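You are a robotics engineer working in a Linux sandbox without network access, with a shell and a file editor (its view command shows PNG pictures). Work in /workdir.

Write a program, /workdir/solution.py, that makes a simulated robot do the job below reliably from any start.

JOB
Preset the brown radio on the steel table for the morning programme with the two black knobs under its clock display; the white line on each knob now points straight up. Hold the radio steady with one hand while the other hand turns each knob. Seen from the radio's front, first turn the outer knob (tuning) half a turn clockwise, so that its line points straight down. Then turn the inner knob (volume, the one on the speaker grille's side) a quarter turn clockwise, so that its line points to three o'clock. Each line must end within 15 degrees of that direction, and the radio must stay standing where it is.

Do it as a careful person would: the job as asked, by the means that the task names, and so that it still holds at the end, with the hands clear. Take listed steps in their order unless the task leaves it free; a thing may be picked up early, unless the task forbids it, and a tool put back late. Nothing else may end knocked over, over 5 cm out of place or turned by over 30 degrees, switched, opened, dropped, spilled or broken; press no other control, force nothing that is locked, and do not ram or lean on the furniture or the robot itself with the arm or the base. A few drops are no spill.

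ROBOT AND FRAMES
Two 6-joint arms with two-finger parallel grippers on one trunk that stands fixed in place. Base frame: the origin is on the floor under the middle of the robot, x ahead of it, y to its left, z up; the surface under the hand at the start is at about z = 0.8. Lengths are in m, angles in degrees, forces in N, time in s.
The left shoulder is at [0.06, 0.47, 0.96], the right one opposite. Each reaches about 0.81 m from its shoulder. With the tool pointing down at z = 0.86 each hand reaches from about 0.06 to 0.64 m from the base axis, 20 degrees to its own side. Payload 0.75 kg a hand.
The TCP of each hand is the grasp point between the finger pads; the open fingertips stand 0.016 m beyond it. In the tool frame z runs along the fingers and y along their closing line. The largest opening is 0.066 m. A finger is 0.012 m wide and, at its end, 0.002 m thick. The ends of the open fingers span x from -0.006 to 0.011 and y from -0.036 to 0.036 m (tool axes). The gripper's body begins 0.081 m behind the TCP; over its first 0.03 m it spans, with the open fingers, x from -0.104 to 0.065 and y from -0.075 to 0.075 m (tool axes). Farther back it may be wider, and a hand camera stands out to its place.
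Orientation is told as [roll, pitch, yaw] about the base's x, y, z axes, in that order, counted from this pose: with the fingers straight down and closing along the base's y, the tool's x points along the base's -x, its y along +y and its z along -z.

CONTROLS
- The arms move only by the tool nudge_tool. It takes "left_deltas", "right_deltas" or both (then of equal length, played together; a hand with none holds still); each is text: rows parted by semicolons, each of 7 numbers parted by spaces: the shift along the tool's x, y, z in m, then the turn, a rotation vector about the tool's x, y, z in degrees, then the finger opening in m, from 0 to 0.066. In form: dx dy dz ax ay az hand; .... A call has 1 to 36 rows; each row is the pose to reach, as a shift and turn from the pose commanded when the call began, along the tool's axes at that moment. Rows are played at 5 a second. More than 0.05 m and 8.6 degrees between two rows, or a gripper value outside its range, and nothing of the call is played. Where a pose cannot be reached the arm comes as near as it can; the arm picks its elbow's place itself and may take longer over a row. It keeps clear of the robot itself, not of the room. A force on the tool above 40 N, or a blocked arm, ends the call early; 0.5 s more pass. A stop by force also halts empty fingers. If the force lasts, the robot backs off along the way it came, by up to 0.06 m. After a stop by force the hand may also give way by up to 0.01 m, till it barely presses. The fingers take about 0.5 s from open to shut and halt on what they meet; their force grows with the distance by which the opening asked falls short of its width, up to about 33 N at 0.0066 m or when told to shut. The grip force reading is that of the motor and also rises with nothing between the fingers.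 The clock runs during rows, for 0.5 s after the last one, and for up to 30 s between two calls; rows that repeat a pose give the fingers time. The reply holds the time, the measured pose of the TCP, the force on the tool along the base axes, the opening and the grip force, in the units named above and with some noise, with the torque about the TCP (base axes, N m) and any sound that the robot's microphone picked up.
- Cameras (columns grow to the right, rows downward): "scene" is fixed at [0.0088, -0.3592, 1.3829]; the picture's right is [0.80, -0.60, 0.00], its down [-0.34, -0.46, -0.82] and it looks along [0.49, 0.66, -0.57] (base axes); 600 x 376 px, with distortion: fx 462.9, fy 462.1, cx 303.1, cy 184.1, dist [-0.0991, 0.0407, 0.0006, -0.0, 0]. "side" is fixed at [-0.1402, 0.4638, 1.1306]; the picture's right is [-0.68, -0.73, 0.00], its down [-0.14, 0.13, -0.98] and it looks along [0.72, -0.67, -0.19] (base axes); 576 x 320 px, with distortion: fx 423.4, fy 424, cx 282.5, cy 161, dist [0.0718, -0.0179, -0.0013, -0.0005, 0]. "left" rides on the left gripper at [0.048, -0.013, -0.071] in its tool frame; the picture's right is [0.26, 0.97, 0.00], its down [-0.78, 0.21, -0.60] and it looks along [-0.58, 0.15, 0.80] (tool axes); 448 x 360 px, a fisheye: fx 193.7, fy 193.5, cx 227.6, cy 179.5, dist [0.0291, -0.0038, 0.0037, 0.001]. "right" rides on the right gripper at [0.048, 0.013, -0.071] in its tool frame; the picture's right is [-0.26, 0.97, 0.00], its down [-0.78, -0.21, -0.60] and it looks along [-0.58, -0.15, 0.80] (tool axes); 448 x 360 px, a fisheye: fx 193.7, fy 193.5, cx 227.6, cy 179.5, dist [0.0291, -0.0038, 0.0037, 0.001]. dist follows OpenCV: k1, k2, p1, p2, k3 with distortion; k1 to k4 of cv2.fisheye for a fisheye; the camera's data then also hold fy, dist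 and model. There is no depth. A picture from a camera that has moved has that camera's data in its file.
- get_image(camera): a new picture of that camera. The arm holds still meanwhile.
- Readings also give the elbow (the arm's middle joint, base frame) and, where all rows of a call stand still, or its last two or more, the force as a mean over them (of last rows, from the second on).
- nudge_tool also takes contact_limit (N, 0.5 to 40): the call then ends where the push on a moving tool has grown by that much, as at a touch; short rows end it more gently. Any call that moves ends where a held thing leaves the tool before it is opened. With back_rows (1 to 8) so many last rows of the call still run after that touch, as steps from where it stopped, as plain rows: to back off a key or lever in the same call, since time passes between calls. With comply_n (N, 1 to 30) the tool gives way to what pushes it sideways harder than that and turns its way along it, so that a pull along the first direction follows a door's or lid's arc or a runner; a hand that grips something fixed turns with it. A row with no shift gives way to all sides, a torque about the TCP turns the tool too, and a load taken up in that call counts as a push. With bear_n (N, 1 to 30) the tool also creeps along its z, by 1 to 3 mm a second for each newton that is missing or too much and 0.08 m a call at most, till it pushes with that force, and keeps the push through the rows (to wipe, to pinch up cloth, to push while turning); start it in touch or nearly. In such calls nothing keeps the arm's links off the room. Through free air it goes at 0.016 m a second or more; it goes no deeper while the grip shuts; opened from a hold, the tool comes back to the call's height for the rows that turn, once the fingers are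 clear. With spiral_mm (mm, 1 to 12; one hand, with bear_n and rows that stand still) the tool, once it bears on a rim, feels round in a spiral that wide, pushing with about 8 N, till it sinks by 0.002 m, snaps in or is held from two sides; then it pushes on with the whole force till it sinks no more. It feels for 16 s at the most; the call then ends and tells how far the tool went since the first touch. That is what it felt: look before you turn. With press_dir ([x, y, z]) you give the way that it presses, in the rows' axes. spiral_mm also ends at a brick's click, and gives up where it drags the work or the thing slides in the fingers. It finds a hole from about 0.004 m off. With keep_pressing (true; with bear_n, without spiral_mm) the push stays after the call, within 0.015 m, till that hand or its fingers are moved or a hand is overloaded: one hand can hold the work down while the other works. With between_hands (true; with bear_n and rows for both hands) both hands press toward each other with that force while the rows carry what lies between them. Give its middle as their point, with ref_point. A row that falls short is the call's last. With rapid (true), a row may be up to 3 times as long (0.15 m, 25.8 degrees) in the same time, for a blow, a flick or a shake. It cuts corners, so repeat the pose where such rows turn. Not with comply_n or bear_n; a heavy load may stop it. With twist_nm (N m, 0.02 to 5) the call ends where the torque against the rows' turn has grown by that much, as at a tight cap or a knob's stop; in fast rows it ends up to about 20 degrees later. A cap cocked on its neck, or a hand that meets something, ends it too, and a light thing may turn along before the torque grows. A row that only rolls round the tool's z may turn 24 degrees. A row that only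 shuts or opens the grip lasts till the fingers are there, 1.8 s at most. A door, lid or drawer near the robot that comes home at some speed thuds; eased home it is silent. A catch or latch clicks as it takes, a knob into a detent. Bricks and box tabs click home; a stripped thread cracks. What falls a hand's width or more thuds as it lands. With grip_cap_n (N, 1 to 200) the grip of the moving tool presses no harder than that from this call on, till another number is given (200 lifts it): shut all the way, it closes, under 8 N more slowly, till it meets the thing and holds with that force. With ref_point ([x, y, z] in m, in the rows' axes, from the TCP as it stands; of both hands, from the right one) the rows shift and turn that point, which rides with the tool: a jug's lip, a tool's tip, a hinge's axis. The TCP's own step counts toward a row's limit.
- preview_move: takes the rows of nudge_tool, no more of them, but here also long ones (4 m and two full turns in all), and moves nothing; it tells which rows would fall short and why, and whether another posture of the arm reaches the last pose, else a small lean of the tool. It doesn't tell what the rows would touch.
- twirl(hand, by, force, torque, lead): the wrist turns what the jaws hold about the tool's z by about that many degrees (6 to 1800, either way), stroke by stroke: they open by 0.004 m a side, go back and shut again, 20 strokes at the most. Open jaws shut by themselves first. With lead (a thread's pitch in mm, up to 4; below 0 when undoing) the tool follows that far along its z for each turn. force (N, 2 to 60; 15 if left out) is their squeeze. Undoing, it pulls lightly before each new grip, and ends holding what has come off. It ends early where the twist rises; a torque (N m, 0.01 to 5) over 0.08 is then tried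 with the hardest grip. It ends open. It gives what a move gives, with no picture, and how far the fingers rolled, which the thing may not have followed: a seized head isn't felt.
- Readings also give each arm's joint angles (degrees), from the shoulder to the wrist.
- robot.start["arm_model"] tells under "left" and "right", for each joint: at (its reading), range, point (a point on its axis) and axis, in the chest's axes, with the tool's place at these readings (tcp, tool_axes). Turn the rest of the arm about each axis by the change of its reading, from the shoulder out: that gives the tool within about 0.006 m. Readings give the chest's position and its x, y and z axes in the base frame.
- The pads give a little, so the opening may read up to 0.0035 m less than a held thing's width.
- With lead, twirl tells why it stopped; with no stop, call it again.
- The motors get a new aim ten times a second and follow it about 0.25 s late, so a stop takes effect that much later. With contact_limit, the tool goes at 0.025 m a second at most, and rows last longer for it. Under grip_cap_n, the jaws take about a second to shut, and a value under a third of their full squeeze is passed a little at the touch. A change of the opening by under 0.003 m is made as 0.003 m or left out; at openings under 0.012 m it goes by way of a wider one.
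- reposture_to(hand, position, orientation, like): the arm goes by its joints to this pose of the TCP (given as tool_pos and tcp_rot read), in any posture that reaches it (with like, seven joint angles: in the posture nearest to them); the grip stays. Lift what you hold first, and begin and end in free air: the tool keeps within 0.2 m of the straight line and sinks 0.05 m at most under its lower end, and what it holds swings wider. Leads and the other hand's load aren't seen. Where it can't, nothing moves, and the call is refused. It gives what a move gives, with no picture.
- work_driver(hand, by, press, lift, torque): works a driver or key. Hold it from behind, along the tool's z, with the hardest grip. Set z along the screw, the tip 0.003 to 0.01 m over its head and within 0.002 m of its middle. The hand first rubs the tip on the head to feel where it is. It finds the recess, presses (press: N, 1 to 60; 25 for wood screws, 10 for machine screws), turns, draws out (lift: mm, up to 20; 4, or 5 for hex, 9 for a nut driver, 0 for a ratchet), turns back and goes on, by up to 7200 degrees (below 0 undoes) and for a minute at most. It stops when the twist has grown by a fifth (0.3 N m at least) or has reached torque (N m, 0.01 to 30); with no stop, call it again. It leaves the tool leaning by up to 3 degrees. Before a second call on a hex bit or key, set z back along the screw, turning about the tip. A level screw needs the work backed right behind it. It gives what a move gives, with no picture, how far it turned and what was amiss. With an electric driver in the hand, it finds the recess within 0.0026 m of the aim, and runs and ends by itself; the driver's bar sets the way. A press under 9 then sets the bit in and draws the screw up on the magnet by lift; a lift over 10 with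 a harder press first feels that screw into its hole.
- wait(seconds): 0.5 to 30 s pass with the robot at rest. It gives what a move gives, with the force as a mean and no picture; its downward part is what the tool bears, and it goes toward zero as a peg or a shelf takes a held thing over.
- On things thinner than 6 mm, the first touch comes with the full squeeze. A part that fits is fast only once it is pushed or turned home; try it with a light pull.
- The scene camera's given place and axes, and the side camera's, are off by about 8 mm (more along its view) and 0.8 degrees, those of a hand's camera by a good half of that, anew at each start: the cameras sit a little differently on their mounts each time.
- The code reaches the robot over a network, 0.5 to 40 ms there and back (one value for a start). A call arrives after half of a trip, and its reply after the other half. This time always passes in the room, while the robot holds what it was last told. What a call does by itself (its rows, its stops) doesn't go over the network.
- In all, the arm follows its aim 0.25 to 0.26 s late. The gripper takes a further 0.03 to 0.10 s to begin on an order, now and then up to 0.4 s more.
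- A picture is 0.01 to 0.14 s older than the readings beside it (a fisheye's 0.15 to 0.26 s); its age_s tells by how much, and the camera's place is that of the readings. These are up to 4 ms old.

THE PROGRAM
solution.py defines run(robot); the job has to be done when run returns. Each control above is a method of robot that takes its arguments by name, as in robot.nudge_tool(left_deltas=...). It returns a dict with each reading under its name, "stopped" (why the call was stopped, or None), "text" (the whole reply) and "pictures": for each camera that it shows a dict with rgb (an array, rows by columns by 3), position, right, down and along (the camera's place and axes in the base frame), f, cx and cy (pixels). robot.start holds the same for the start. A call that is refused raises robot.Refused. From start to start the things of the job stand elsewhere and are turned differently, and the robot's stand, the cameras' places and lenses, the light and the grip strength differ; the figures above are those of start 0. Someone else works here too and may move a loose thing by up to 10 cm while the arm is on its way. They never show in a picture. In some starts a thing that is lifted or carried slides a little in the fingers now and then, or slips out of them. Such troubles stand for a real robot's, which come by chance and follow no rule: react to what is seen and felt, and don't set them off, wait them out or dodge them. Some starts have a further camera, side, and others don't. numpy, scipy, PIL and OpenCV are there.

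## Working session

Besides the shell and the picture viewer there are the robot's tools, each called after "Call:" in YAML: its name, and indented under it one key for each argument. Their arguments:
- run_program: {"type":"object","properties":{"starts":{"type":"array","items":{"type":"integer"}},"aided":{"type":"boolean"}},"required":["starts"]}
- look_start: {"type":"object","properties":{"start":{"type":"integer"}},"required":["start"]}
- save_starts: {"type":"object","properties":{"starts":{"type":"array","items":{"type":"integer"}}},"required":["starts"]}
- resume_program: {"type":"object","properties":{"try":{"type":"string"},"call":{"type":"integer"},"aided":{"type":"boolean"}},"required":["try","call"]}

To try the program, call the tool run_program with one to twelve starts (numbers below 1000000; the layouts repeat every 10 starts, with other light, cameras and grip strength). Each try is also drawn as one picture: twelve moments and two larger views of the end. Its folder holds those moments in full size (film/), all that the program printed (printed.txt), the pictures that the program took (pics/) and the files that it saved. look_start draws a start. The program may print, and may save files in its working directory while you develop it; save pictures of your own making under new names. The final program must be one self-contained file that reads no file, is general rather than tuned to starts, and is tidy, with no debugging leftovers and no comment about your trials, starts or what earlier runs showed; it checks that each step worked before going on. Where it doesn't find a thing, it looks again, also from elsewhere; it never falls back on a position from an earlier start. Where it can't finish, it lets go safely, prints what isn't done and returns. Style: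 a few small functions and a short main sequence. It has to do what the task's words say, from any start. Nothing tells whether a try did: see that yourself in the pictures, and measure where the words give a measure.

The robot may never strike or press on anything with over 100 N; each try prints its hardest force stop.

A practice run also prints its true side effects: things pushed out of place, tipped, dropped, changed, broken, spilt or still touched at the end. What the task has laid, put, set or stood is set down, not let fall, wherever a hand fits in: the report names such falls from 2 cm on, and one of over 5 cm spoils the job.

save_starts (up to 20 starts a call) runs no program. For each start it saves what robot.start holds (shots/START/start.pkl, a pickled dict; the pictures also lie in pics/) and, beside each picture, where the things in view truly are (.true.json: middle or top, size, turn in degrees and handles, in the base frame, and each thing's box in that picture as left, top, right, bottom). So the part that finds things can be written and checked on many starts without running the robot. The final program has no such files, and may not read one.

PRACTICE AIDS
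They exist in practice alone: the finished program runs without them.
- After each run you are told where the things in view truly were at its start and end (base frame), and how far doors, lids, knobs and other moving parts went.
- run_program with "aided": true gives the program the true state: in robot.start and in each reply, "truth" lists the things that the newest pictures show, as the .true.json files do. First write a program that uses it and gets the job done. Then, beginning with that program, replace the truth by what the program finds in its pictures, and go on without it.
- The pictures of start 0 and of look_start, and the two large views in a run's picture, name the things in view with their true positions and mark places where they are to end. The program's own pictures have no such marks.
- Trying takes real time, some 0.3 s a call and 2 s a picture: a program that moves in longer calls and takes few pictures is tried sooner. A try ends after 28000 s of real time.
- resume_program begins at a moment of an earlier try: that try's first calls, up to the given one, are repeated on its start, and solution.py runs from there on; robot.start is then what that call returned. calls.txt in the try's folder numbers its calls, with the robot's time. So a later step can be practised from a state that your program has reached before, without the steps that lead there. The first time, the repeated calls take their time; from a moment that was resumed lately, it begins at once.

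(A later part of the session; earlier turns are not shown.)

View /workdir/v/m_scene0.png

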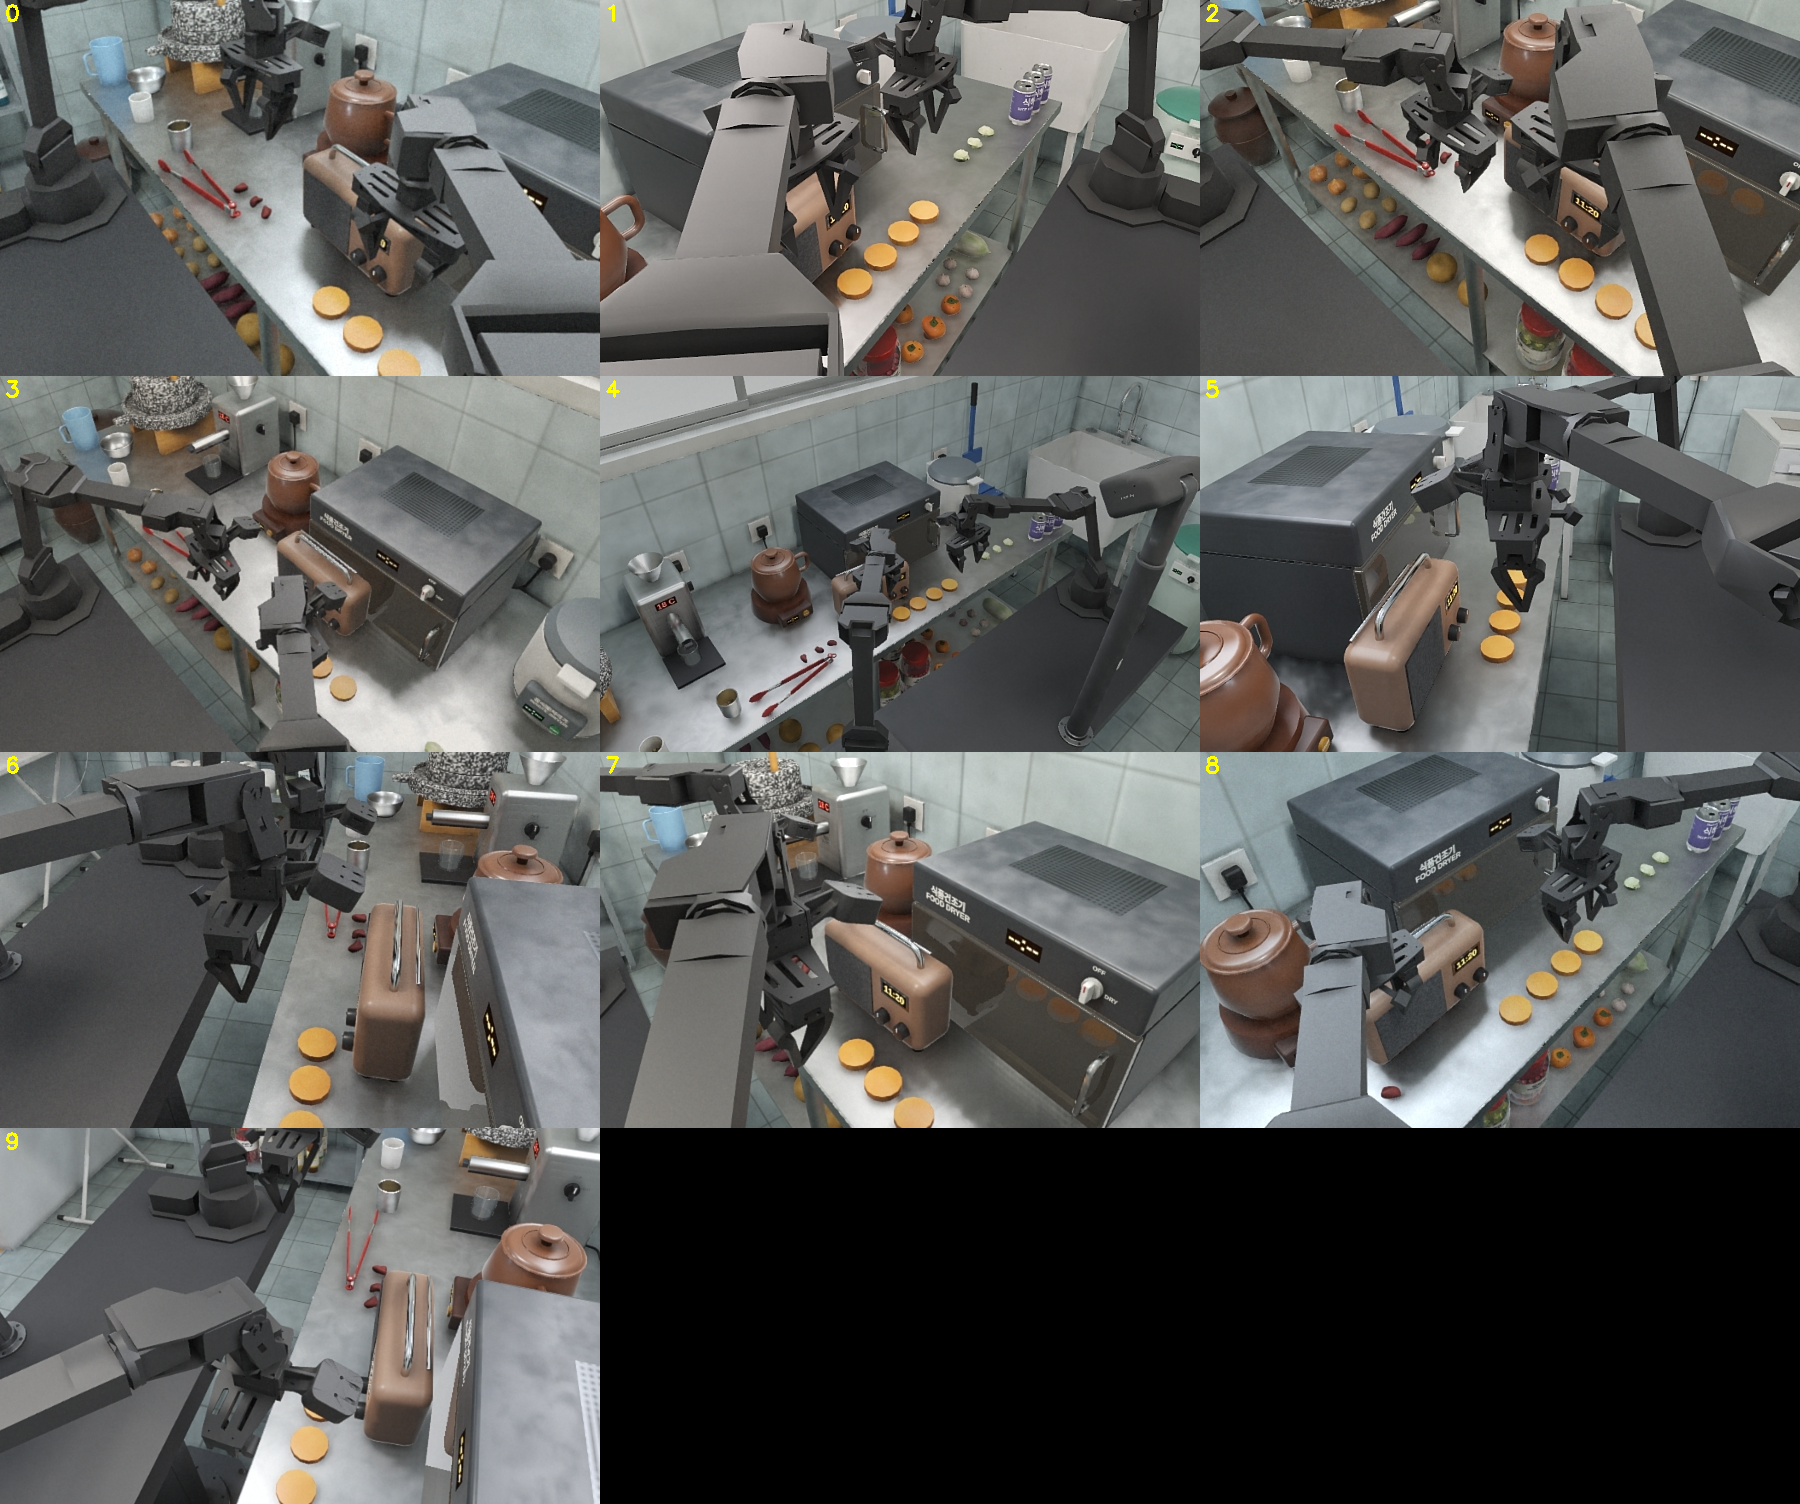

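View /workdir/v/m_side0.png

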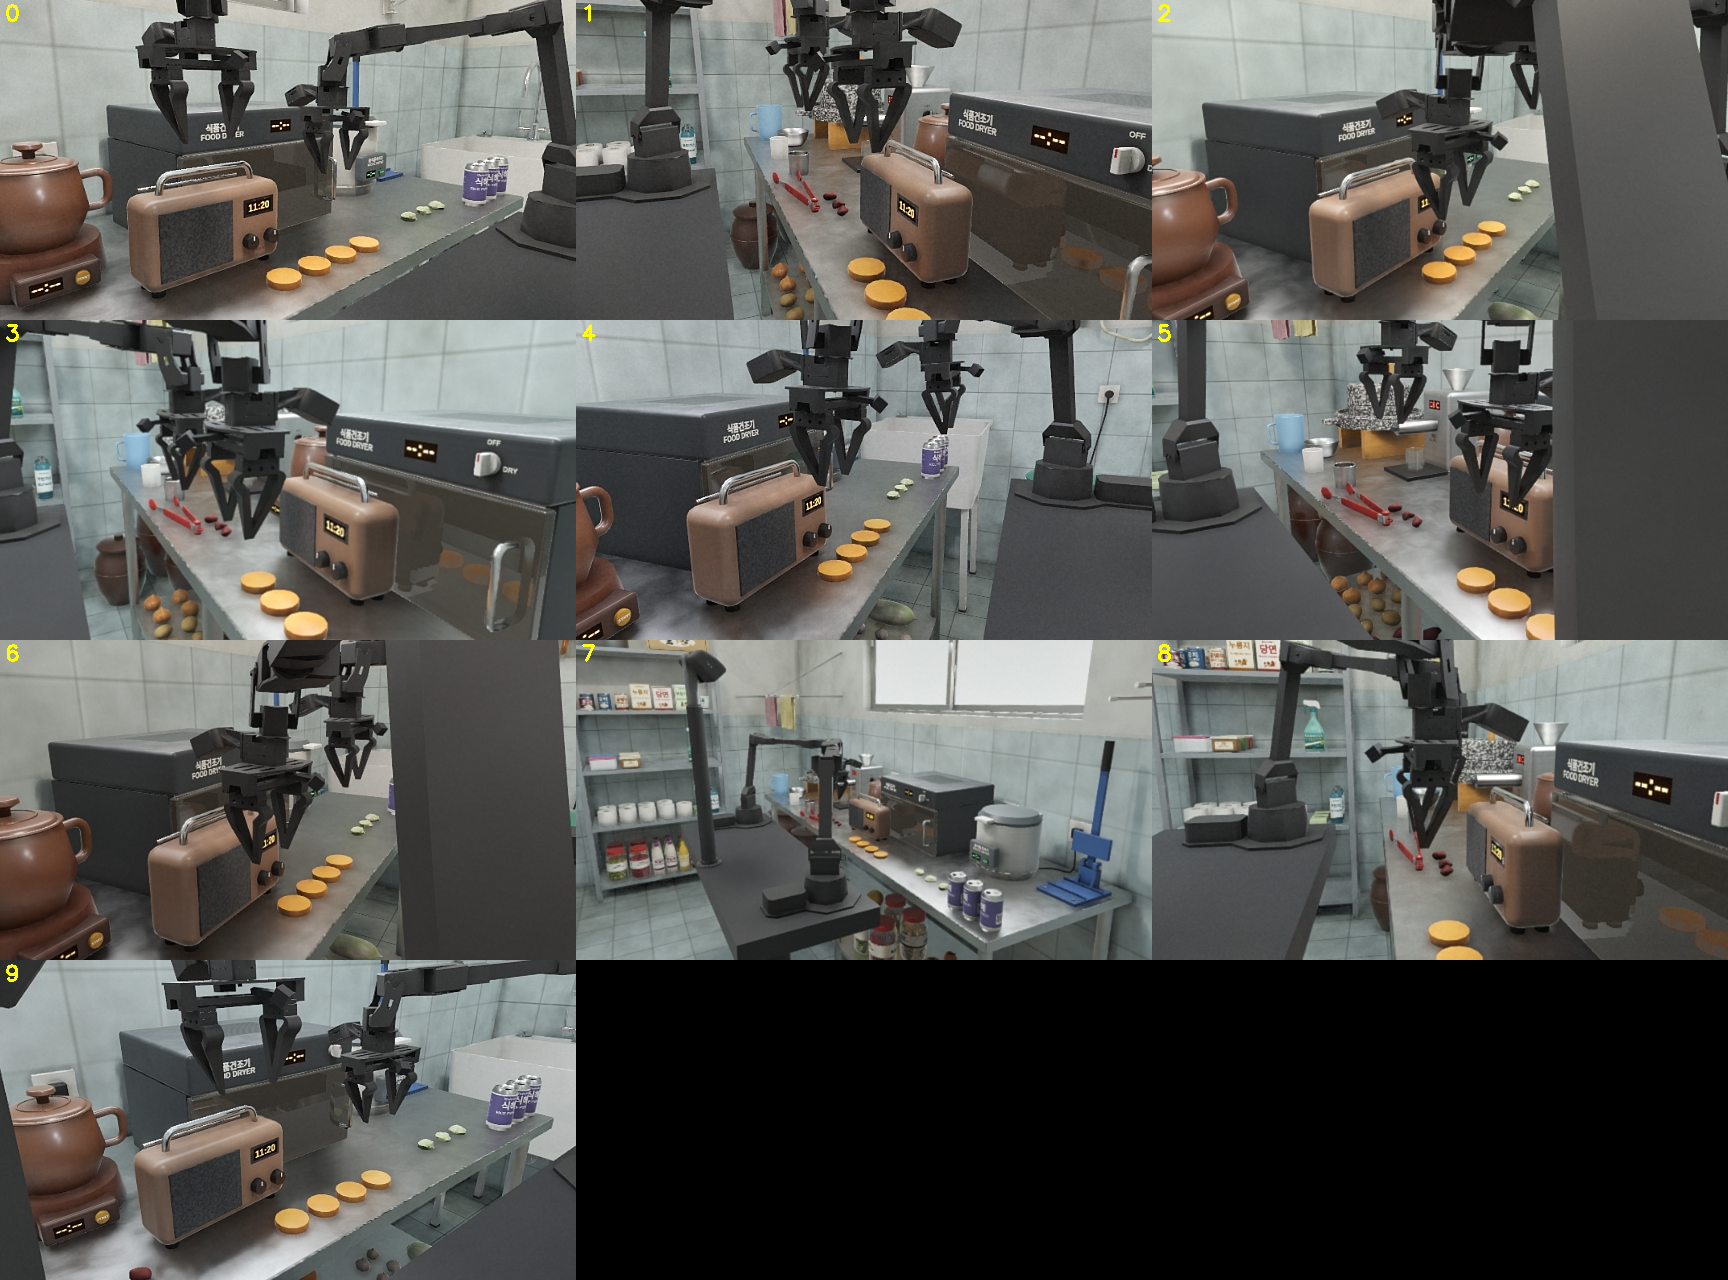

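View /workdir/v/m_right0.png

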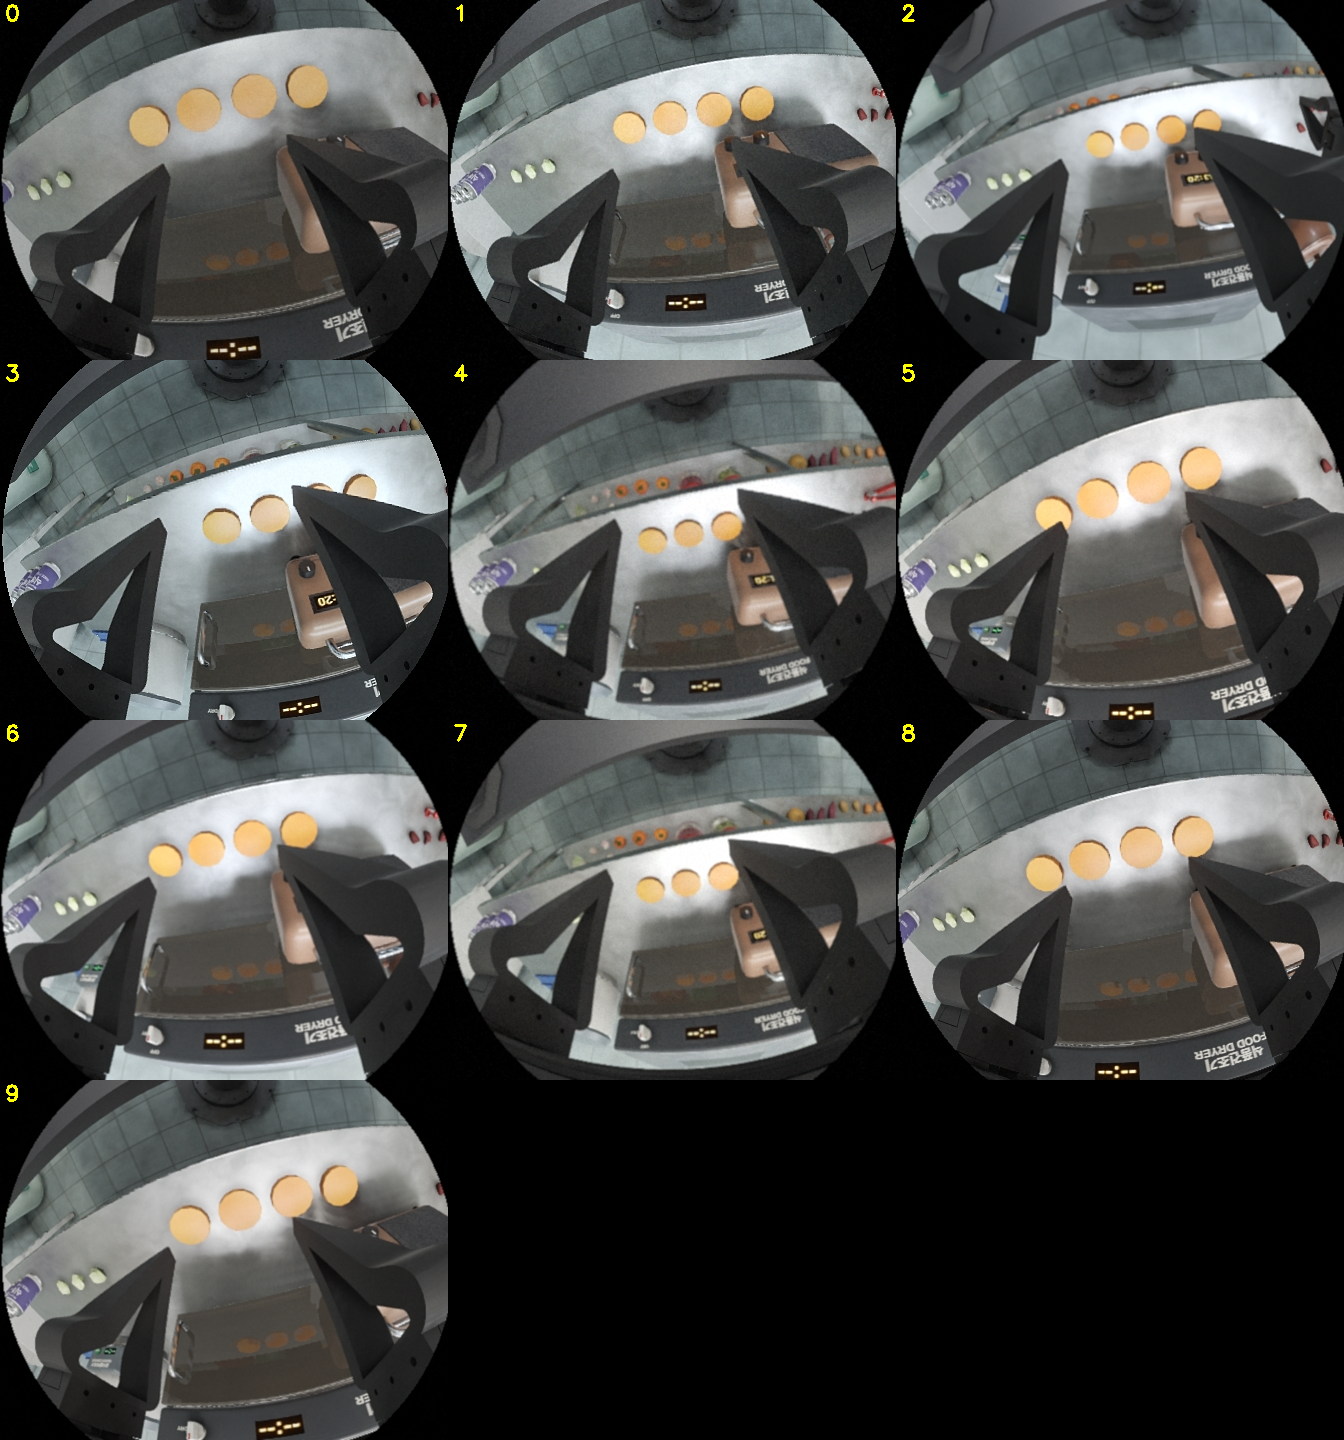

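```bash
cd /workdir && cat > /tmp/z.py <<'E'
import pickle,cv2,numpy as np
def crop(i,cam,x0,y0,x1,y1,k):
    s=pickle.load(open(f'shots/{i}/start.pkl','rb'))
    im=s['pictures'][cam]['rgb'][y0:y1,x0:x1,::-1]
    return cv2.resize(im,None,fx=k,fy=k,interpolation=cv2.INTER_CUBIC)
a=crop(9,'side',120,0,420,300,3)
b=crop(3,'side',140,10,440,310,3)
cv2.imwrite('v/z.png',np.hstack([a,b]))
E
python3 /tmp/z.py
```

```text
(no output)
```

View /workdir/v/z.png

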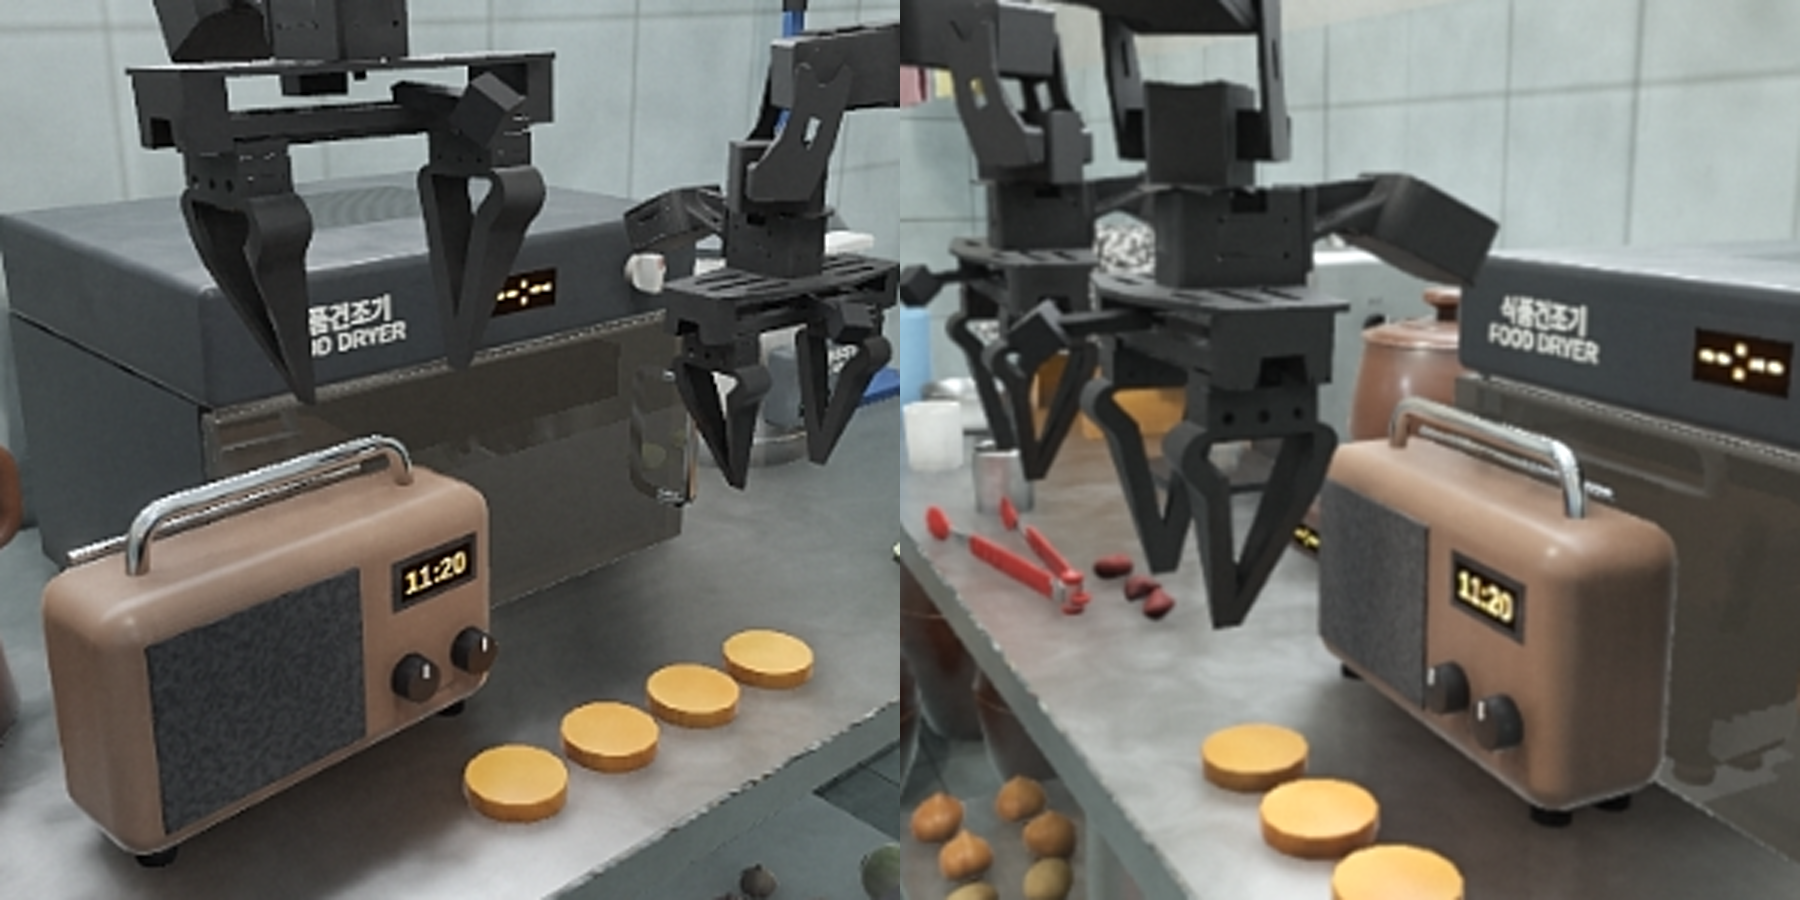

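```bash
cd /workdir && mkdir -p dev && cat > dev/kin.py <<'E'
import pickle,numpy as np
from scipy.spatial.transform import Rotation as Ro
from scipy.optimize import least_squares
S=pickle.load(open('/workdir/shots/0/start.pkl','rb'))
def fk(hand,q,pts=False):
    m=S['arm_model'][hand]; R=np.eye(3); t=np.zeros(3); P=[]
    for a,p,ax,qq in zip(m['at'],m['point'],m['axis'],q):
        p=np.array(p);ax=np.array(ax)
        P.append(R@p+t+[0,0,.96])
        if not ax.any(): continue
        r=Ro.from_rotvec(ax/np.linalg.norm(ax)*np.radians(qq-a)).as_matrix()
        t=t+R@(p-r@p); R=R@r
    o=(R@np.array(m['tcp'])+t+[0,0,.96], R@np.array(m['tool_axes']).T)
    return (o+(P,)) if pts else o
def ik(hand,p,R,q0=None):
    m=S['arm_model'][hand]
    q0=np.array(m['at'] if q0 is None else q0,float)
    def f(q):
        a,b=fk(hand,q)
        return np.r_[(a-p)*1000,Ro.from_matrix(b@R.T).as_rotvec()*300,q[2]]
    r=least_squares(f,q0)
    return r.x,np.abs(r.fun).max()
def rot(ax,d): return Ro.from_rotvec(np.array(ax,float)*np.radians(d)).as_matrix()
R0=np.diag([-1.,1,-1])
if __name__=='__main__':
    np.set_printoptions(precision=2,suppress=True)
    for k in [(0.4,-0.03),(0.515,-0.016),(0.473,-0.118),(0.447,0.074),(0.492,0.054),(0.55,0.15)]:
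        for ph in (-40,-20,0,20,40):
            R=rot([1,0,0],ph)@rot([0,1,0],-55)@R0
            q,e=ik('right',np.array([k[0],k[1],.856]),R,[60,20,0,70,50,60,0])
            print(k,ph,q,round(e,2),fk('right',q,True)[2][5])
    for k in [(0.455,0.116),(0.569,0.085),(0.532,0.03),(0.494,0.18)]:
        R=rot([0,1,0],-20)@rot([1,0,0],-25)@rot([0,0,1],-90)@R0
        q,e=ik('left',np.array([k[0],k[1],.984]),R,[40,10,0,70,0,60,-50])
        print(k,q,round(e,2),R[:,2],fk('left',q,True)[2][5])
E
python3 dev/kin.py
```

```text
(0.4, -0.03) -40 [ 71.05  54.51   0.    63.71 -64.48  82.26  71.95] 0.0 [0.24 0.04 0.94]
(0.4, -0.03) -20 [ 69.79  46.15  -0.    76.33 -64.31  68.1   91.45] 0.0 [0.24 0.01 0.96]
(0.4, -0.03) 0 [ 68.16  39.42   0.    88.2  109.48 -53.72 -65.83] 0.0 [ 0.24 -0.03  0.97]
(0.4, -0.03) 20 [ 66.25  35.09  -0.    98.65  93.21 -42.17 -35.04] 0.0 [ 0.24 -0.07  0.96]
(0.4, -0.03) 40 [ 64.29  33.83  -0.   106.85  66.31 -39.1    5.42] 0.0 [ 0.24 -0.1   0.94]
(0.515, -0.016) -40 [ 61.09  74.91   0.    22.14 -64.46  82.76  48.58] 0.0 [0.35 0.06 0.94]
(0.515, -0.016) -20 [ 59.43  59.61  -0.    49.19 -61.82  65.92  73.62] 0.0 [0.35 0.02 0.96]
(0.515, -0.016) 0 [ 57.31  50.88  -0.    65.3  114.94 -49.45 -83.79] 0.0 [ 0.35 -0.02  0.97]
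(0.515, -0.016) 20 [ 54.91  45.5   -0.    77.62 100.87 -34.56 -53.74] 0.0 [ 0.35 -0.06  0.96]
(0.515, -0.016) 40 [ 52.54  43.42   0.    86.62  67.97 -27.32  -6.54] 0.0 [ 0.35 -0.09  0.94]
(0.473, -0.118) -40 [ 59.64  45.61  -0.    82.09 -72.03  69.85  77.32] 0.0 [ 0.31 -0.04  0.94]
(0.473, -0.118) -20 [ 57.48  38.75  -0.    91.27 -73.44  56.13  95.31] 0.0 [ 0.31 -0.08  0.96]
(0.473, -0.118) 0 [ 54.69  33.31  -0.   100.37  97.53 -42.37 -61.16] 0.0 [ 0.31 -0.12  0.97]
(0.473, -0.118) 20 [ 51.44  30.18   0.   108.57  74.52 -32.5  -25.07] 0.0 [ 0.31 -0.16  0.96]
(0.473, -0.118) 40 [ 48.14  30.06  -0.   114.99  40.8  -33.8   21.03] 0.0 [ 0.31 -0.19  0.94]
(0.447, 0.074) -40 [ 70.14  80.17  -0.    11.24 -63.76  88.81  47.46] 33.42 [0.27 0.1  0.95]
(0.447, 0.074) -20 [ 68.99  78.46   0.    11.24 -57.09  82.18  61.66] 12.2 [0.28 0.1  0.96]
(0.447, 0.074) 0 [ 67.67  64.02   0.    38.9  122.91 -64.44 -91.91] 0.0 [0.28 0.07 0.97]
(0.447, 0.074) 20 [ 66.13  54.3   -0.    59.87 112.93 -46.6  -62.44] 0.0 [0.28 0.03 0.96]
(0.447, 0.074) 40 [ 64.59  50.17   0.    72.63  89.89 -35.54 -23.73] 0.0 [0.28 0.   0.94]
(0.492, 0.054) -40 [ 65.76  80.21   0.    11.24 -63.91  85.02  45.57] 31.39 [0.31 0.08 0.94]
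(0.492, 0.054) -20 [ 64.44  78.47  -0.    11.24 -56.72  78.43  59.17] 11.46 [0.32 0.08 0.96]
(0.492, 0.054) 0 [ 62.88  64.28   0.    38.38 123.29 -60.66 -95.04] 0.0 [0.33 0.05 0.97]
(0.492, 0.054) 20 [ 61.03  54.79  -0.    58.89 113.18 -42.51 -65.69] 0.0 [0.33 0.01 0.96]
(0.492, 0.054) 40 [ 59.21  50.81  -0.    71.3   87.91 -30.98 -24.82] 0.0 [ 0.33 -0.02  0.94]
(0.55, 0.15) -40 [ 64.31  80.22   0.    11.25 -63.94  74.2   44.94] 102.1 [0.32 0.08 0.94]
(0.55, 0.15) -20 [ 62.94  78.95   0.    11.25 -56.64  67.53  58.73] 83.03 [0.34 0.07 0.96]
(0.55, 0.15) 0 [ 61.46  78.51  -0.    11.24 -51.32  59.38  72.41] 62.15 [0.35 0.06 0.96]
(0.55, 0.15) 20 [ 60.02  79.    -0.    11.23 131.33 -49.83 -92.95] 41.25 [0.36 0.05 0.96]
(0.55, 0.15) 40 [ 58.75  80.54  -0.    11.22 129.35 -39.03 -74.94] 22.27 [0.37 0.05 0.94]
(0.455, 0.116) [ 38.99  15.8   -0.    89.35  10.9   44.65 -61.23] 0.0 [ 0.31 -0.42 -0.85] [0.39 0.2  1.15]
(0.569, 0.085) [ 33.91  40.11  -0.    49.33  11.68  61.04 -63.57] 0.0 [ 0.31 -0.42 -0.85] [0.51 0.17 1.15]
(0.532, 0.03) [ 40.93  41.37   0.    47.05   7.61  60.86 -55.47] 0.0 [ 0.31 -0.42 -0.85] [0.47 0.11 1.15]
(0.494, 0.18) [ 28.92  15.17  -0.    90.28  17.53  46.75 -74.49] 0.0 [ 0.31 -0.42 -0.85] [0.43 0.26 1.15]
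```

```bash
cd /workdir && cat > dev/lib.py <<'E'
import pickle, numpy as np, cv2
from scipy.spatial.transform import Rotation as Ro
np.set_printoptions(precision=4,suppress=True,linewidth=200)
DOWN=np.diag([-1.,1,-1])
def rot(ax,d): return Ro.from_rotvec(np.array(ax,float)*np.radians(d)).as_matrix()
X,Y,Z=np.eye(3)
LOG=[]
class Arm:
    def __init__(s,robot,name):
        s.robot=robot; s.name=name; s.gap=robot.start[name+'_finger_gap']; s.r=robot.start
    def pose(s):
        r=s.r
        return np.array(r[s.name+'_tool_pos']), Ro.from_euler('xyz',r[s.name+'_tcp_rot'],degrees=True).as_matrix()@DOWN
    def play(s,poses,**kw):
        p0,R0=s.pose(); rows=[]
        for p,R,g in poses:
            rows.append(' '.join('%.5f'%v for v in [*(R0.T@(p-p0)),*np.degrees(Ro.from_matrix(R0.T@R).as_rotvec()),g]))
        s.r=s.robot.nudge_tool(**{s.name+'_deltas':';'.join(rows)},**kw)
        s.gap=poses[-1][2]
        return s.r
    def move(s,p,R=None,gap=None,step=0.03,hold=1,**kw):
        p0,R0=s.pose(); R=R0 if R is None else R; gap=s.gap if gap is None else gap
        v=Ro.from_matrix(R0.T@R).as_rotvec()
        n=int(max(1,np.ceil(np.linalg.norm(p-p0)/step),np.ceil(np.degrees(np.linalg.norm(v))/7)))
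        poses=[(p0+(p-p0)*i/n,R0@Ro.from_rotvec(v*i/n).as_matrix(),gap) for i in range(1,n+1)]
        r=s.play(poses+poses[-1:]*hold,**kw)
        p1,R1=s.pose()
        print(s.name,'t',r['time'],'err mm',(p1-p)*1000,'deg',np.degrees(Ro.from_matrix(R1@R.T).as_rotvec()).round(1),'q',r[s.name+'_joint angles'],'F',r[s.name+'_contact_force'],'gap',r[s.name+'_finger_gap'],r['stopped'],list(r['pictures']))
        return r
    def look(s,tag='',cam=None):
        r=s.robot.get_image(camera=cam or s.name)
        LOG.append((tag,r,s.r)); return r
def truth(r,name):
    t=r['truth']
    if isinstance(t,dict): t=t.get('things',t)
    for x in t:
        if x['name']==name: return x
def dump(): pickle.dump(LOG,open('log.pkl','wb'))
E
cat dev/lib.py > solution.py; cat >> solution.py <<'E'
def run(robot):
    print(type(robot.start['truth']), str(robot.start['truth'])[:300])
    L,Rr=Arm(robot,'left'),Arm(robot,'right')
    rad=truth(robot.start,'kitchen radio'); c=np.array(rad['centre']); A=rot(Z,rad['yaw']+90)
    k=c+A@np.array([-0.052,-0.099,-0.04])
    T=rot(Y,-55)@DOWN
    L.move(np.array([0.30,0.22,1.12]))
    r=Rr.move(np.array([0.26,-0.06,0.97]),T)
    print(r['text'])
    r=Rr.look('far'); print(r['text'], r.keys())
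    Rr.move(np.array([0.28,-0.05,0.92]),T)
    Rr.look('far2')
    for d in (0.10,0.06,0.04,0.025):
        for j in range(2): Rr.move(k-A@X*d+Z*0.004,A@T,gap=0.066 if d>0.05 else 0.04)
        Rr.look('d%g'%d)
    Rr.look('side','side'); Rr.look('scene','scene')
    RL=A@rot(Y,-20)@rot(X,-25)@rot(Z,-90)@DOWN
    h=c+A@np.array([0,0.045,0.088])
    for d in (0.10,0.06,0.035):
        for j in range(2): L.move(h-RL[:,2]*d,RL,gap=0.066 if d>0.05 else 0.04)
        L.look('h%g'%d)
    Rr.look('side','side'); Rr.look('scene','scene')
    dump()
E
```

```text
(no output)
```

Call:
run_program:
  starts: [0,3]
  aided: true

```text
start 0: the program ran to its end; ended at 21 s after 30 calls; force stops 0; side effects: none; picture: runs/002_start0/film.png
truly, at the start (base frame, m): kitchen radio middle [0.455, 0.066, 0.896], turned -92.0 degrees; kitchen radio tuning knob middle [0.401, -0.031, 0.856], turned to 0.0 degrees (shut 0.0, open 270.0); kitchen radio volume knob middle [0.402, 0.015, 0.856], turned to 0.0 degrees (shut 0.0, open 270.0); fresh persimmon slice middle [0.335, -0.15, 0.806], turned 90.0 degrees; fresh persimmon slice middle [0.335, -0.075, 0.806], turned 90.0 degrees; fresh persimmon slice middle [0.335, -0.225, 0.806], turned 90.0 degrees; dehydrator door middle [0.524, -0.132, 0.9], turned to 0.0 degrees (shut 0.0, open 100.0); fresh persimmon slice middle [0.335, 0.0, 0.806], turned 90.0 degrees; dehydrator dial middle [0.505, -0.27, 1.038], turned to -0.0 degrees (shut 0.0, open 100.0); dried jujube middle [0.375, 0.25, 0.809], turned -140.0 degrees; dried jujube middle [0.379, 0.297, 0.808], turned -155.0 degrees; dried jujube middle [0.375, 0.35, 0.809], turned -180.0 degrees; tea brewer start key middle [0.525, 0.252, 0.827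], slid to -0.0 (shut 0.0, open 0.003); kitchen tongs middle [0.3, 0.415, 0.815], turned 94.0 degrees; brewing jug lid middle [0.645, 0.28, 1.005], turned 90.0 degrees; earthen brewing jug middle [0.645, 0.256, 0.924], turned -90.0 degrees
truly, at the end (base frame, m): kitchen radio middle [0.455, 0.066, 0.896], turned -92.0 degrees; kitchen radio tuning knob middle [0.401, -0.031, 0.856], turned to 0.0 degrees (shut 0.0, open 270.0); kitchen radio volume knob middle [0.402, 0.015, 0.856], turned to 0.0 degrees (shut 0.0, open 270.0); fresh persimmon slice middle [0.335, 0.0, 0.806], turned 90.0 degrees; fresh persimmon slice middle [0.335, -0.075, 0.806], turned 90.0 degrees; fresh persimmon slice middle [0.335, -0.15, 0.806], turned 90.0 degrees; dehydrator door middle [0.524, -0.132, 0.9], turned to 0.0 degrees (shut 0.0, open 100.0); fresh persimmon slice middle [0.335, -0.225, 0.806], turned 90.0 degrees; tea brewer start key middle [0.525, 0.252, 0.827], slid to -0.0 (shut 0.0, open 0.003); dried jujube middle [0.375, 0.25, 0.809], turned -140.0 degrees; brewing jug lid middle [0.645, 0.28, 1.005], turned 90.0 degrees; earthen brewing jug middle [0.645, 0.256, 0.924], turned -90.0 degrees; dried jujube middle [0.379, 0.297, 0.808], turned -155.0 degrees; herbal tea brewer middle [0.638, 0.28, 0.831], turned -90.0 degrees; dried jujube middle [0.375, 0.35, 0.809], turned -180.0 degrees; dehydrator dial middle [0.505, -0.27, 1.038], turned to -0.0 degrees (shut 0.0, open 100.0)
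truly, parts that move: kitchen radio tuning knob turns from 0 (shut) to 270 (open) degrees: 0 at the start, 0 to 0 on the way, 0 at the end; kitchen radio volume knob turns from 0 (shut) to 270 (open) degrees: 0 at the start, 0 to 0 on the way, 0 at the end; dehydrator door turns from 0 (shut) to 100 (open) degrees: 0 at the start, 0 to 0 on the way, 0 at the end; dehydrator dial turns from 0 (shut) to 100 (open) degrees: -0 at the start, -0 to -0 on the way, -0 at the end; tea brewer start key slides from 0 (shut) to 3 (open) mm: -0 at the start, -0 to -0 on the way, -0 at the end
]
right_elbow: [0.0729, -0.3262, 1.229]
right joints allow a turn about the tool's z of: [60.0, -280.0]
chest position: [-0.0, 0.0, 0.9601]
chest axes: [[1.0, 0.0, 0.0], [0.0, 1.0, 0.0], [0.0, 0.0, 1.0]]
taken dict_keys(['stopped', 'text', 'taken', 'truth', 'pictures'])
right t 5.0 err mm [-0.2 -0.9  0.9] deg [-0.2 -0.6 -0. ] q [82.5, 24.6, 0.0, 100.9, -64.0, 65.5, 117.3] F [-2.3, 1.0, 5.9] gap 0.0659 None []
right t 6.3 err mm [-1.0375 -4.565  -3.6   ] deg [-0.9 -0.1  0.2] q [80.4, 36.0, 0.0, 95.0, -65.8, 63.1, 121.8] F [-4.5, -16.4, 4.5] gap 0.0659 None []
right t 7.2 err mm [ 0.3625 -0.365  -0.6   ] deg [-0.1  0.   0.1] q [80.3, 36.1, 0.0, 94.0, -65.6, 63.0, 121.6] F [-3.2, -16.0, 3.4] gap 0.0659 None []
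right t 8.3 err mm [-1.2132  0.0309 -1.    ] deg [ 0.1  0.3 -0.2] q [75.5, 37.2, 0.0, 91.8, -66.9, 60.1, 118.9] F [-4.8, -12.3, 4.6] gap 0.0659 None []
right t 9.2 err mm [ 0.3868  0.4309 -0.1   ] deg [ 0.1  0.2 -0.3] q [75.4, 37.2, 0.0, 91.5, -66.9, 60.1, 118.6] F [-5.1, -14.8, 4.0] gap 0.0659 None []
right t 10.1 err mm [-0.701  -0.2711  0.8   ] deg [ 0.1  0.1 -0.1] q [73.1, 37.6, 0.0, 90.6, -67.8, 58.6, 117.2] F [-6.6, -16.0, 4.3] gap 0.04 None []
right t 11.0 err mm [0.299  0.5289 0.4   ] deg [0.1 0.1 0.1] q [73.0, 37.8, 0.0, 90.5, -68.0, 58.4, 117.1] F [-6.9, -16.7, 4.6] gap 0.04 None []
right t 11.9 err mm [-0.4919 -1.0476 -1.3   ] deg [-0.2 -0.4  0.3] q [71.4, 38.5, 0.0, 89.8, -69.2, 57.5, 116.5] F [-6.8, -16.5, 3.6] gap 0.04 None []
right t 12.8 err mm [0.2081 1.7524 0.5   ] deg [-0.  -0.2  0.2] q [71.3, 38.6, 0.0, 89.0, -68.6, 57.5, 115.9] F [-5.5, -14.6, 3.6] gap 0.04 None []
left t 16.6 err mm [-4.1667  5.9095 12.4349] deg [-0.8 -0.8 -0.2] q [36.2, 2.8, 0.0, 88.6, 12.1, 58.1, -64.2] F [-6.0, 2.2, 2.2] gap 0.0659 None []
left t 17.5 err mm [ 1.3333  2.6095 -3.8651] deg [0.3 0.5 0.2] q [36.3, 5.0, 0.0, 88.3, 11.7, 57.7, -63.6] F [-13.3, 10.7, -6.1] gap 0.0659 None []
left t 18.6 err mm [-0.3682 -1.2633  2.201 ] deg [ 0.1 -0.   0.3] q [37.9, 9.3, 0.0, 88.2, 11.4, 52.8, -62.9] F [-7.9, 7.6, -0.9] gap 0.0659 None []
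left t 19.5 err mm [ 1.3318 -3.2633  3.501 ] deg [-0.4 -0.9 -0.3] q [37.9, 9.3, 0.0, 88.2, 11.7, 51.9, -63.9] F [1.6, -2.2, 7.3] gap 0.0659 None []
left t 20.4 err mm [1.3558 1.6662 2.1922] deg [-0.  -0.1  0.1] q [37.9, 12.1, 0.0, 88.5, 12.1, 49.6, -64.0] F [1.5, -1.7, 7.3] gap 0.04 None []
left t 21.3 err mm [-0.3442  0.7662 -0.7078] deg [-0.1  0.   0.1] q [38.1, 12.1, 0.0, 89.0, 12.1, 49.1, -63.8] F [3.5, -1.3, 7.7] gap 0.04 None []

start 3: the program ran to its end; ended at 23 s after 30 calls; force stops 0; side effects: none; picture: runs/002_start3/film.png
truly, at the start (base frame, m): kitchen radio middle [0.569, 0.035, 0.896], turned -91.0 degrees; kitchen radio tuning knob middle [0.515, -0.063, 0.856], turned to 0.0 degrees (shut 0.0, open 270.0); kitchen radio volume knob middle [0.516, -0.016, 0.856], turned to 0.0 degrees (shut 0.0, open 270.0); fresh persimmon slice middle [0.435, -0.1, 0.806], turned 90.0 degrees; fresh persimmon slice middle [0.435, -0.175, 0.806], turned 90.0 degrees; fresh persimmon slice middle [0.435, 0.05, 0.806], turned 90.0 degrees; fresh persimmon slice middle [0.435, -0.025, 0.806], turned 90.0 degrees; dried jujube middle [0.475, 0.3, 0.809], turned -140.0 degrees; dehydrator dial middle [0.605, -0.22, 1.038], turned to -0.0 degrees (shut 0.0, open 100.0); dehydrator door middle [0.624, -0.082, 0.9], turned to 0.0 degrees (shut 0.0, open 100.0); dried jujube middle [0.479, 0.347, 0.808], turned -155.0 degrees; radish end middle [0.465, -0.4, 0.81], turned 90.0 degrees; dried jujube middle [0.475, 0.4, 0.809], turned 180.0 degrees; tea brewer start key middle [0.625, 0.302, 0.827], slid to -0.0 (shut 0.0, open 0.003); kitchen tongs middle [0.4, 0.465, 0.815], turned 94.0 degrees
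truly, at the end (base frame, m): kitchen radio middle [0.569, 0.035, 0.896], turned -91.0 degrees; kitchen radio tuning knob middle [0.515, -0.063, 0.856], turned to 0.0 degrees (shut 0.0, open 270.0); kitchen radio volume knob middle [0.516, -0.016, 0.856], turned to 0.0 degrees (shut 0.0, open 270.0); fresh persimmon slice middle [0.435, -0.025, 0.806], turned 90.0 degrees; fresh persimmon slice middle [0.435, -0.1, 0.806], turned 90.0 degrees; fresh persimmon slice middle [0.435, 0.05, 0.806], turned 90.0 degrees; fresh persimmon slice middle [0.435, -0.175, 0.806], turned 90.0 degrees; dehydrator door middle [0.624, -0.082, 0.9], turned to 0.0 degrees (shut 0.0, open 100.0); dehydrator dial middle [0.605, -0.22, 1.038], turned to -0.0 degrees (shut 0.0, open 100.0); tea brewer start key middle [0.625, 0.302, 0.827], slid to -0.0 (shut 0.0, open 0.003); brewing jug lid middle [0.745, 0.33, 1.005], turned 90.0 degrees; dried jujube middle [0.475, 0.3, 0.809], turned -140.0 degrees; earthen brewing jug middle [0.745, 0.306, 0.924], turned -90.0 degrees; dried jujube middle [0.479, 0.347, 0.808], turned -155.0 degrees; radish end middle [0.465, -0.4, 0.81], turned 90.0 degrees; herbal tea brewer middle [0.739, 0.33, 0.831], turned -90.0 degrees
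truly, parts that move: kitchen radio tuning knob turns from 0 (shut) to 270 (open) degrees: 0 at the start, 0 to 0 on the way, 0 at the end; kitchen radio volume knob turns from 0 (shut) to 270 (open) degrees: 0 at the start, 0 to 0 on the way, 0 at the end; dehydrator dial turns from 0 (shut) to 100 (open) degrees: -0 at the start, -0 to -0 on the way, -0 at the end; dehydrator door turns from 0 (shut) to 100 (open) degrees: 0 at the start, 0 to 0 on the way, 0 at the end; tea brewer start key slides from 0 (shut) to 3 (open) mm: -0 at the start, -0 to -0 on the way, -0 at the end
 [0.073, -0.3271, 1.23]
right joints allow a turn about the tool's z of: [60.0, -280.0]
chest position: [-0.0, -0.0, 0.96]
chest axes: [[1.0, 0.0, 0.0], [0.0, 1.0, 0.0], [0.0, 0.0, 1.0]]
taken dict_keys(['stopped', 'text', 'taken', 'truth', 'pictures'])
right t 5.7 err mm [-2.1  0.  -1.7] deg [ 0.  -0.5  0.1] q [82.7, 24.8, 0.0, 101.0, -64.0, 65.3, 117.7] F [-0.9, 1.9, 5.6] gap 0.066 None []
right t 7.4 err mm [-4.6954 -0.1678 -1.1   ] deg [-0.5  0.5 -0.1] q [65.5, 35.9, 0.0, 94.2, -72.2, 51.9, 115.7] F [-7.2, -12.7, 5.1] gap 0.066 None []
right t 8.3 err mm [ 0.8046 -0.5678 -0.7   ] deg [-0.3  0.2 -0.3] q [64.9, 36.2, 0.0, 93.8, -72.8, 51.6, 116.0] F [-7.5, -12.5, 5.5] gap 0.066 None []
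right t 9.5 err mm [ 1.4107 -1.6697 -1.3   ] deg [ 0.3 -0.1  0.1] q [60.3, 38.6, 0.0, 89.4, -73.9, 48.2, 112.7] F [-9.2, -12.9, 4.3] gap 0.066 None []
right t 10.4 err mm [2.6107 0.9303 0.7   ] deg [0.2 0.1 0.3] q [60.3, 38.7, 0.0, 88.5, -73.0, 48.3, 111.4] F [-6.7, -15.2, 3.4] gap 0.066 None []
right t 11.4 err mm [-2.5862 -0.4207 -0.9   ] deg [-0.  -0.2 -0. ] q [58.8, 40.1, 0.0, 86.4, -73.2, 47.9, 110.3] F [-9.2, -15.2, 4.0] gap 0.0401 None []
right t 12.3 err mm [0.5138 0.2793 0.    ] deg [-0.1 -0.3  0. ] q [58.5, 40.3, 0.0, 85.7, -73.0, 47.8, 109.6] F [-9.8, -13.7, 4.6] gap 0.0401 None []
right t 13.3 err mm [-0.2839 -0.5589 -0.4   ] deg [-0.1  0.3 -0.3] q [56.9, 41.4, 0.0, 83.2, -71.4, 47.0, 106.7] F [-10.6, -14.6, 4.1] gap 0.0401 None []
right t 14.2 err mm [ 0.0161  0.2411 -0.5   ] deg [ 0.1  0.4 -0. ] q [56.9, 41.4, 0.0, 83.2, -71.4, 46.7, 106.7] F [-6.1, -8.6, 4.0] gap 0.0401 None []
left t 18.0 err mm [-5.0301  1.5105 15.2349] deg [-0.8 -0.7 -0.1] q [32.0, 27.4, 0.0, 52.4, 12.8, 70.1, -64.7] F [-23.3, 13.8, -12.9] gap 0.066 None []
left t 18.9 err mm [0.8699 0.2105 4.3349] deg [-0.6 -0.5 -0.2] q [31.8, 28.7, 0.0, 52.1, 12.9, 69.4, -65.3] F [-3.8, 0.3, 2.7] gap 0.066 None []
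left t 20.1 err mm [ 0.0678  1.729  -4.699 ] deg [0.2 0.7 0.3] q [32.7, 33.6, 0.0, 51.8, 12.4, 66.2, -64.6] F [-18.6, 13.0, -5.3] gap 0.066 None []
left t 21.0 err mm [ 1.0678  0.329  -2.499 ] deg [0.2 0.1 0.2] q [32.9, 33.7, 0.0, 51.2, 12.1, 66.1, -64.5] F [-13.5, 10.0, -4.6] gap 0.066 None []
left t 22.0 err mm [-0.396   0.8281  3.1922] deg [ 0.3 -0.1 -0. ] q [33.5, 36.4, 0.0, 49.6, 11.8, 64.8, -64.4] F [-23.9, 16.8, -7.2] gap 0.0401 None []
left t 22.9 err mm [ 0.804  -0.3719  0.0922] deg [ 0.3 -0.2 -0.1] q [33.5, 36.8, 0.0, 49.3, 11.9, 64.6, -64.5] F [-24.4, 15.5, -7.4] gap 0.0401 None []
```

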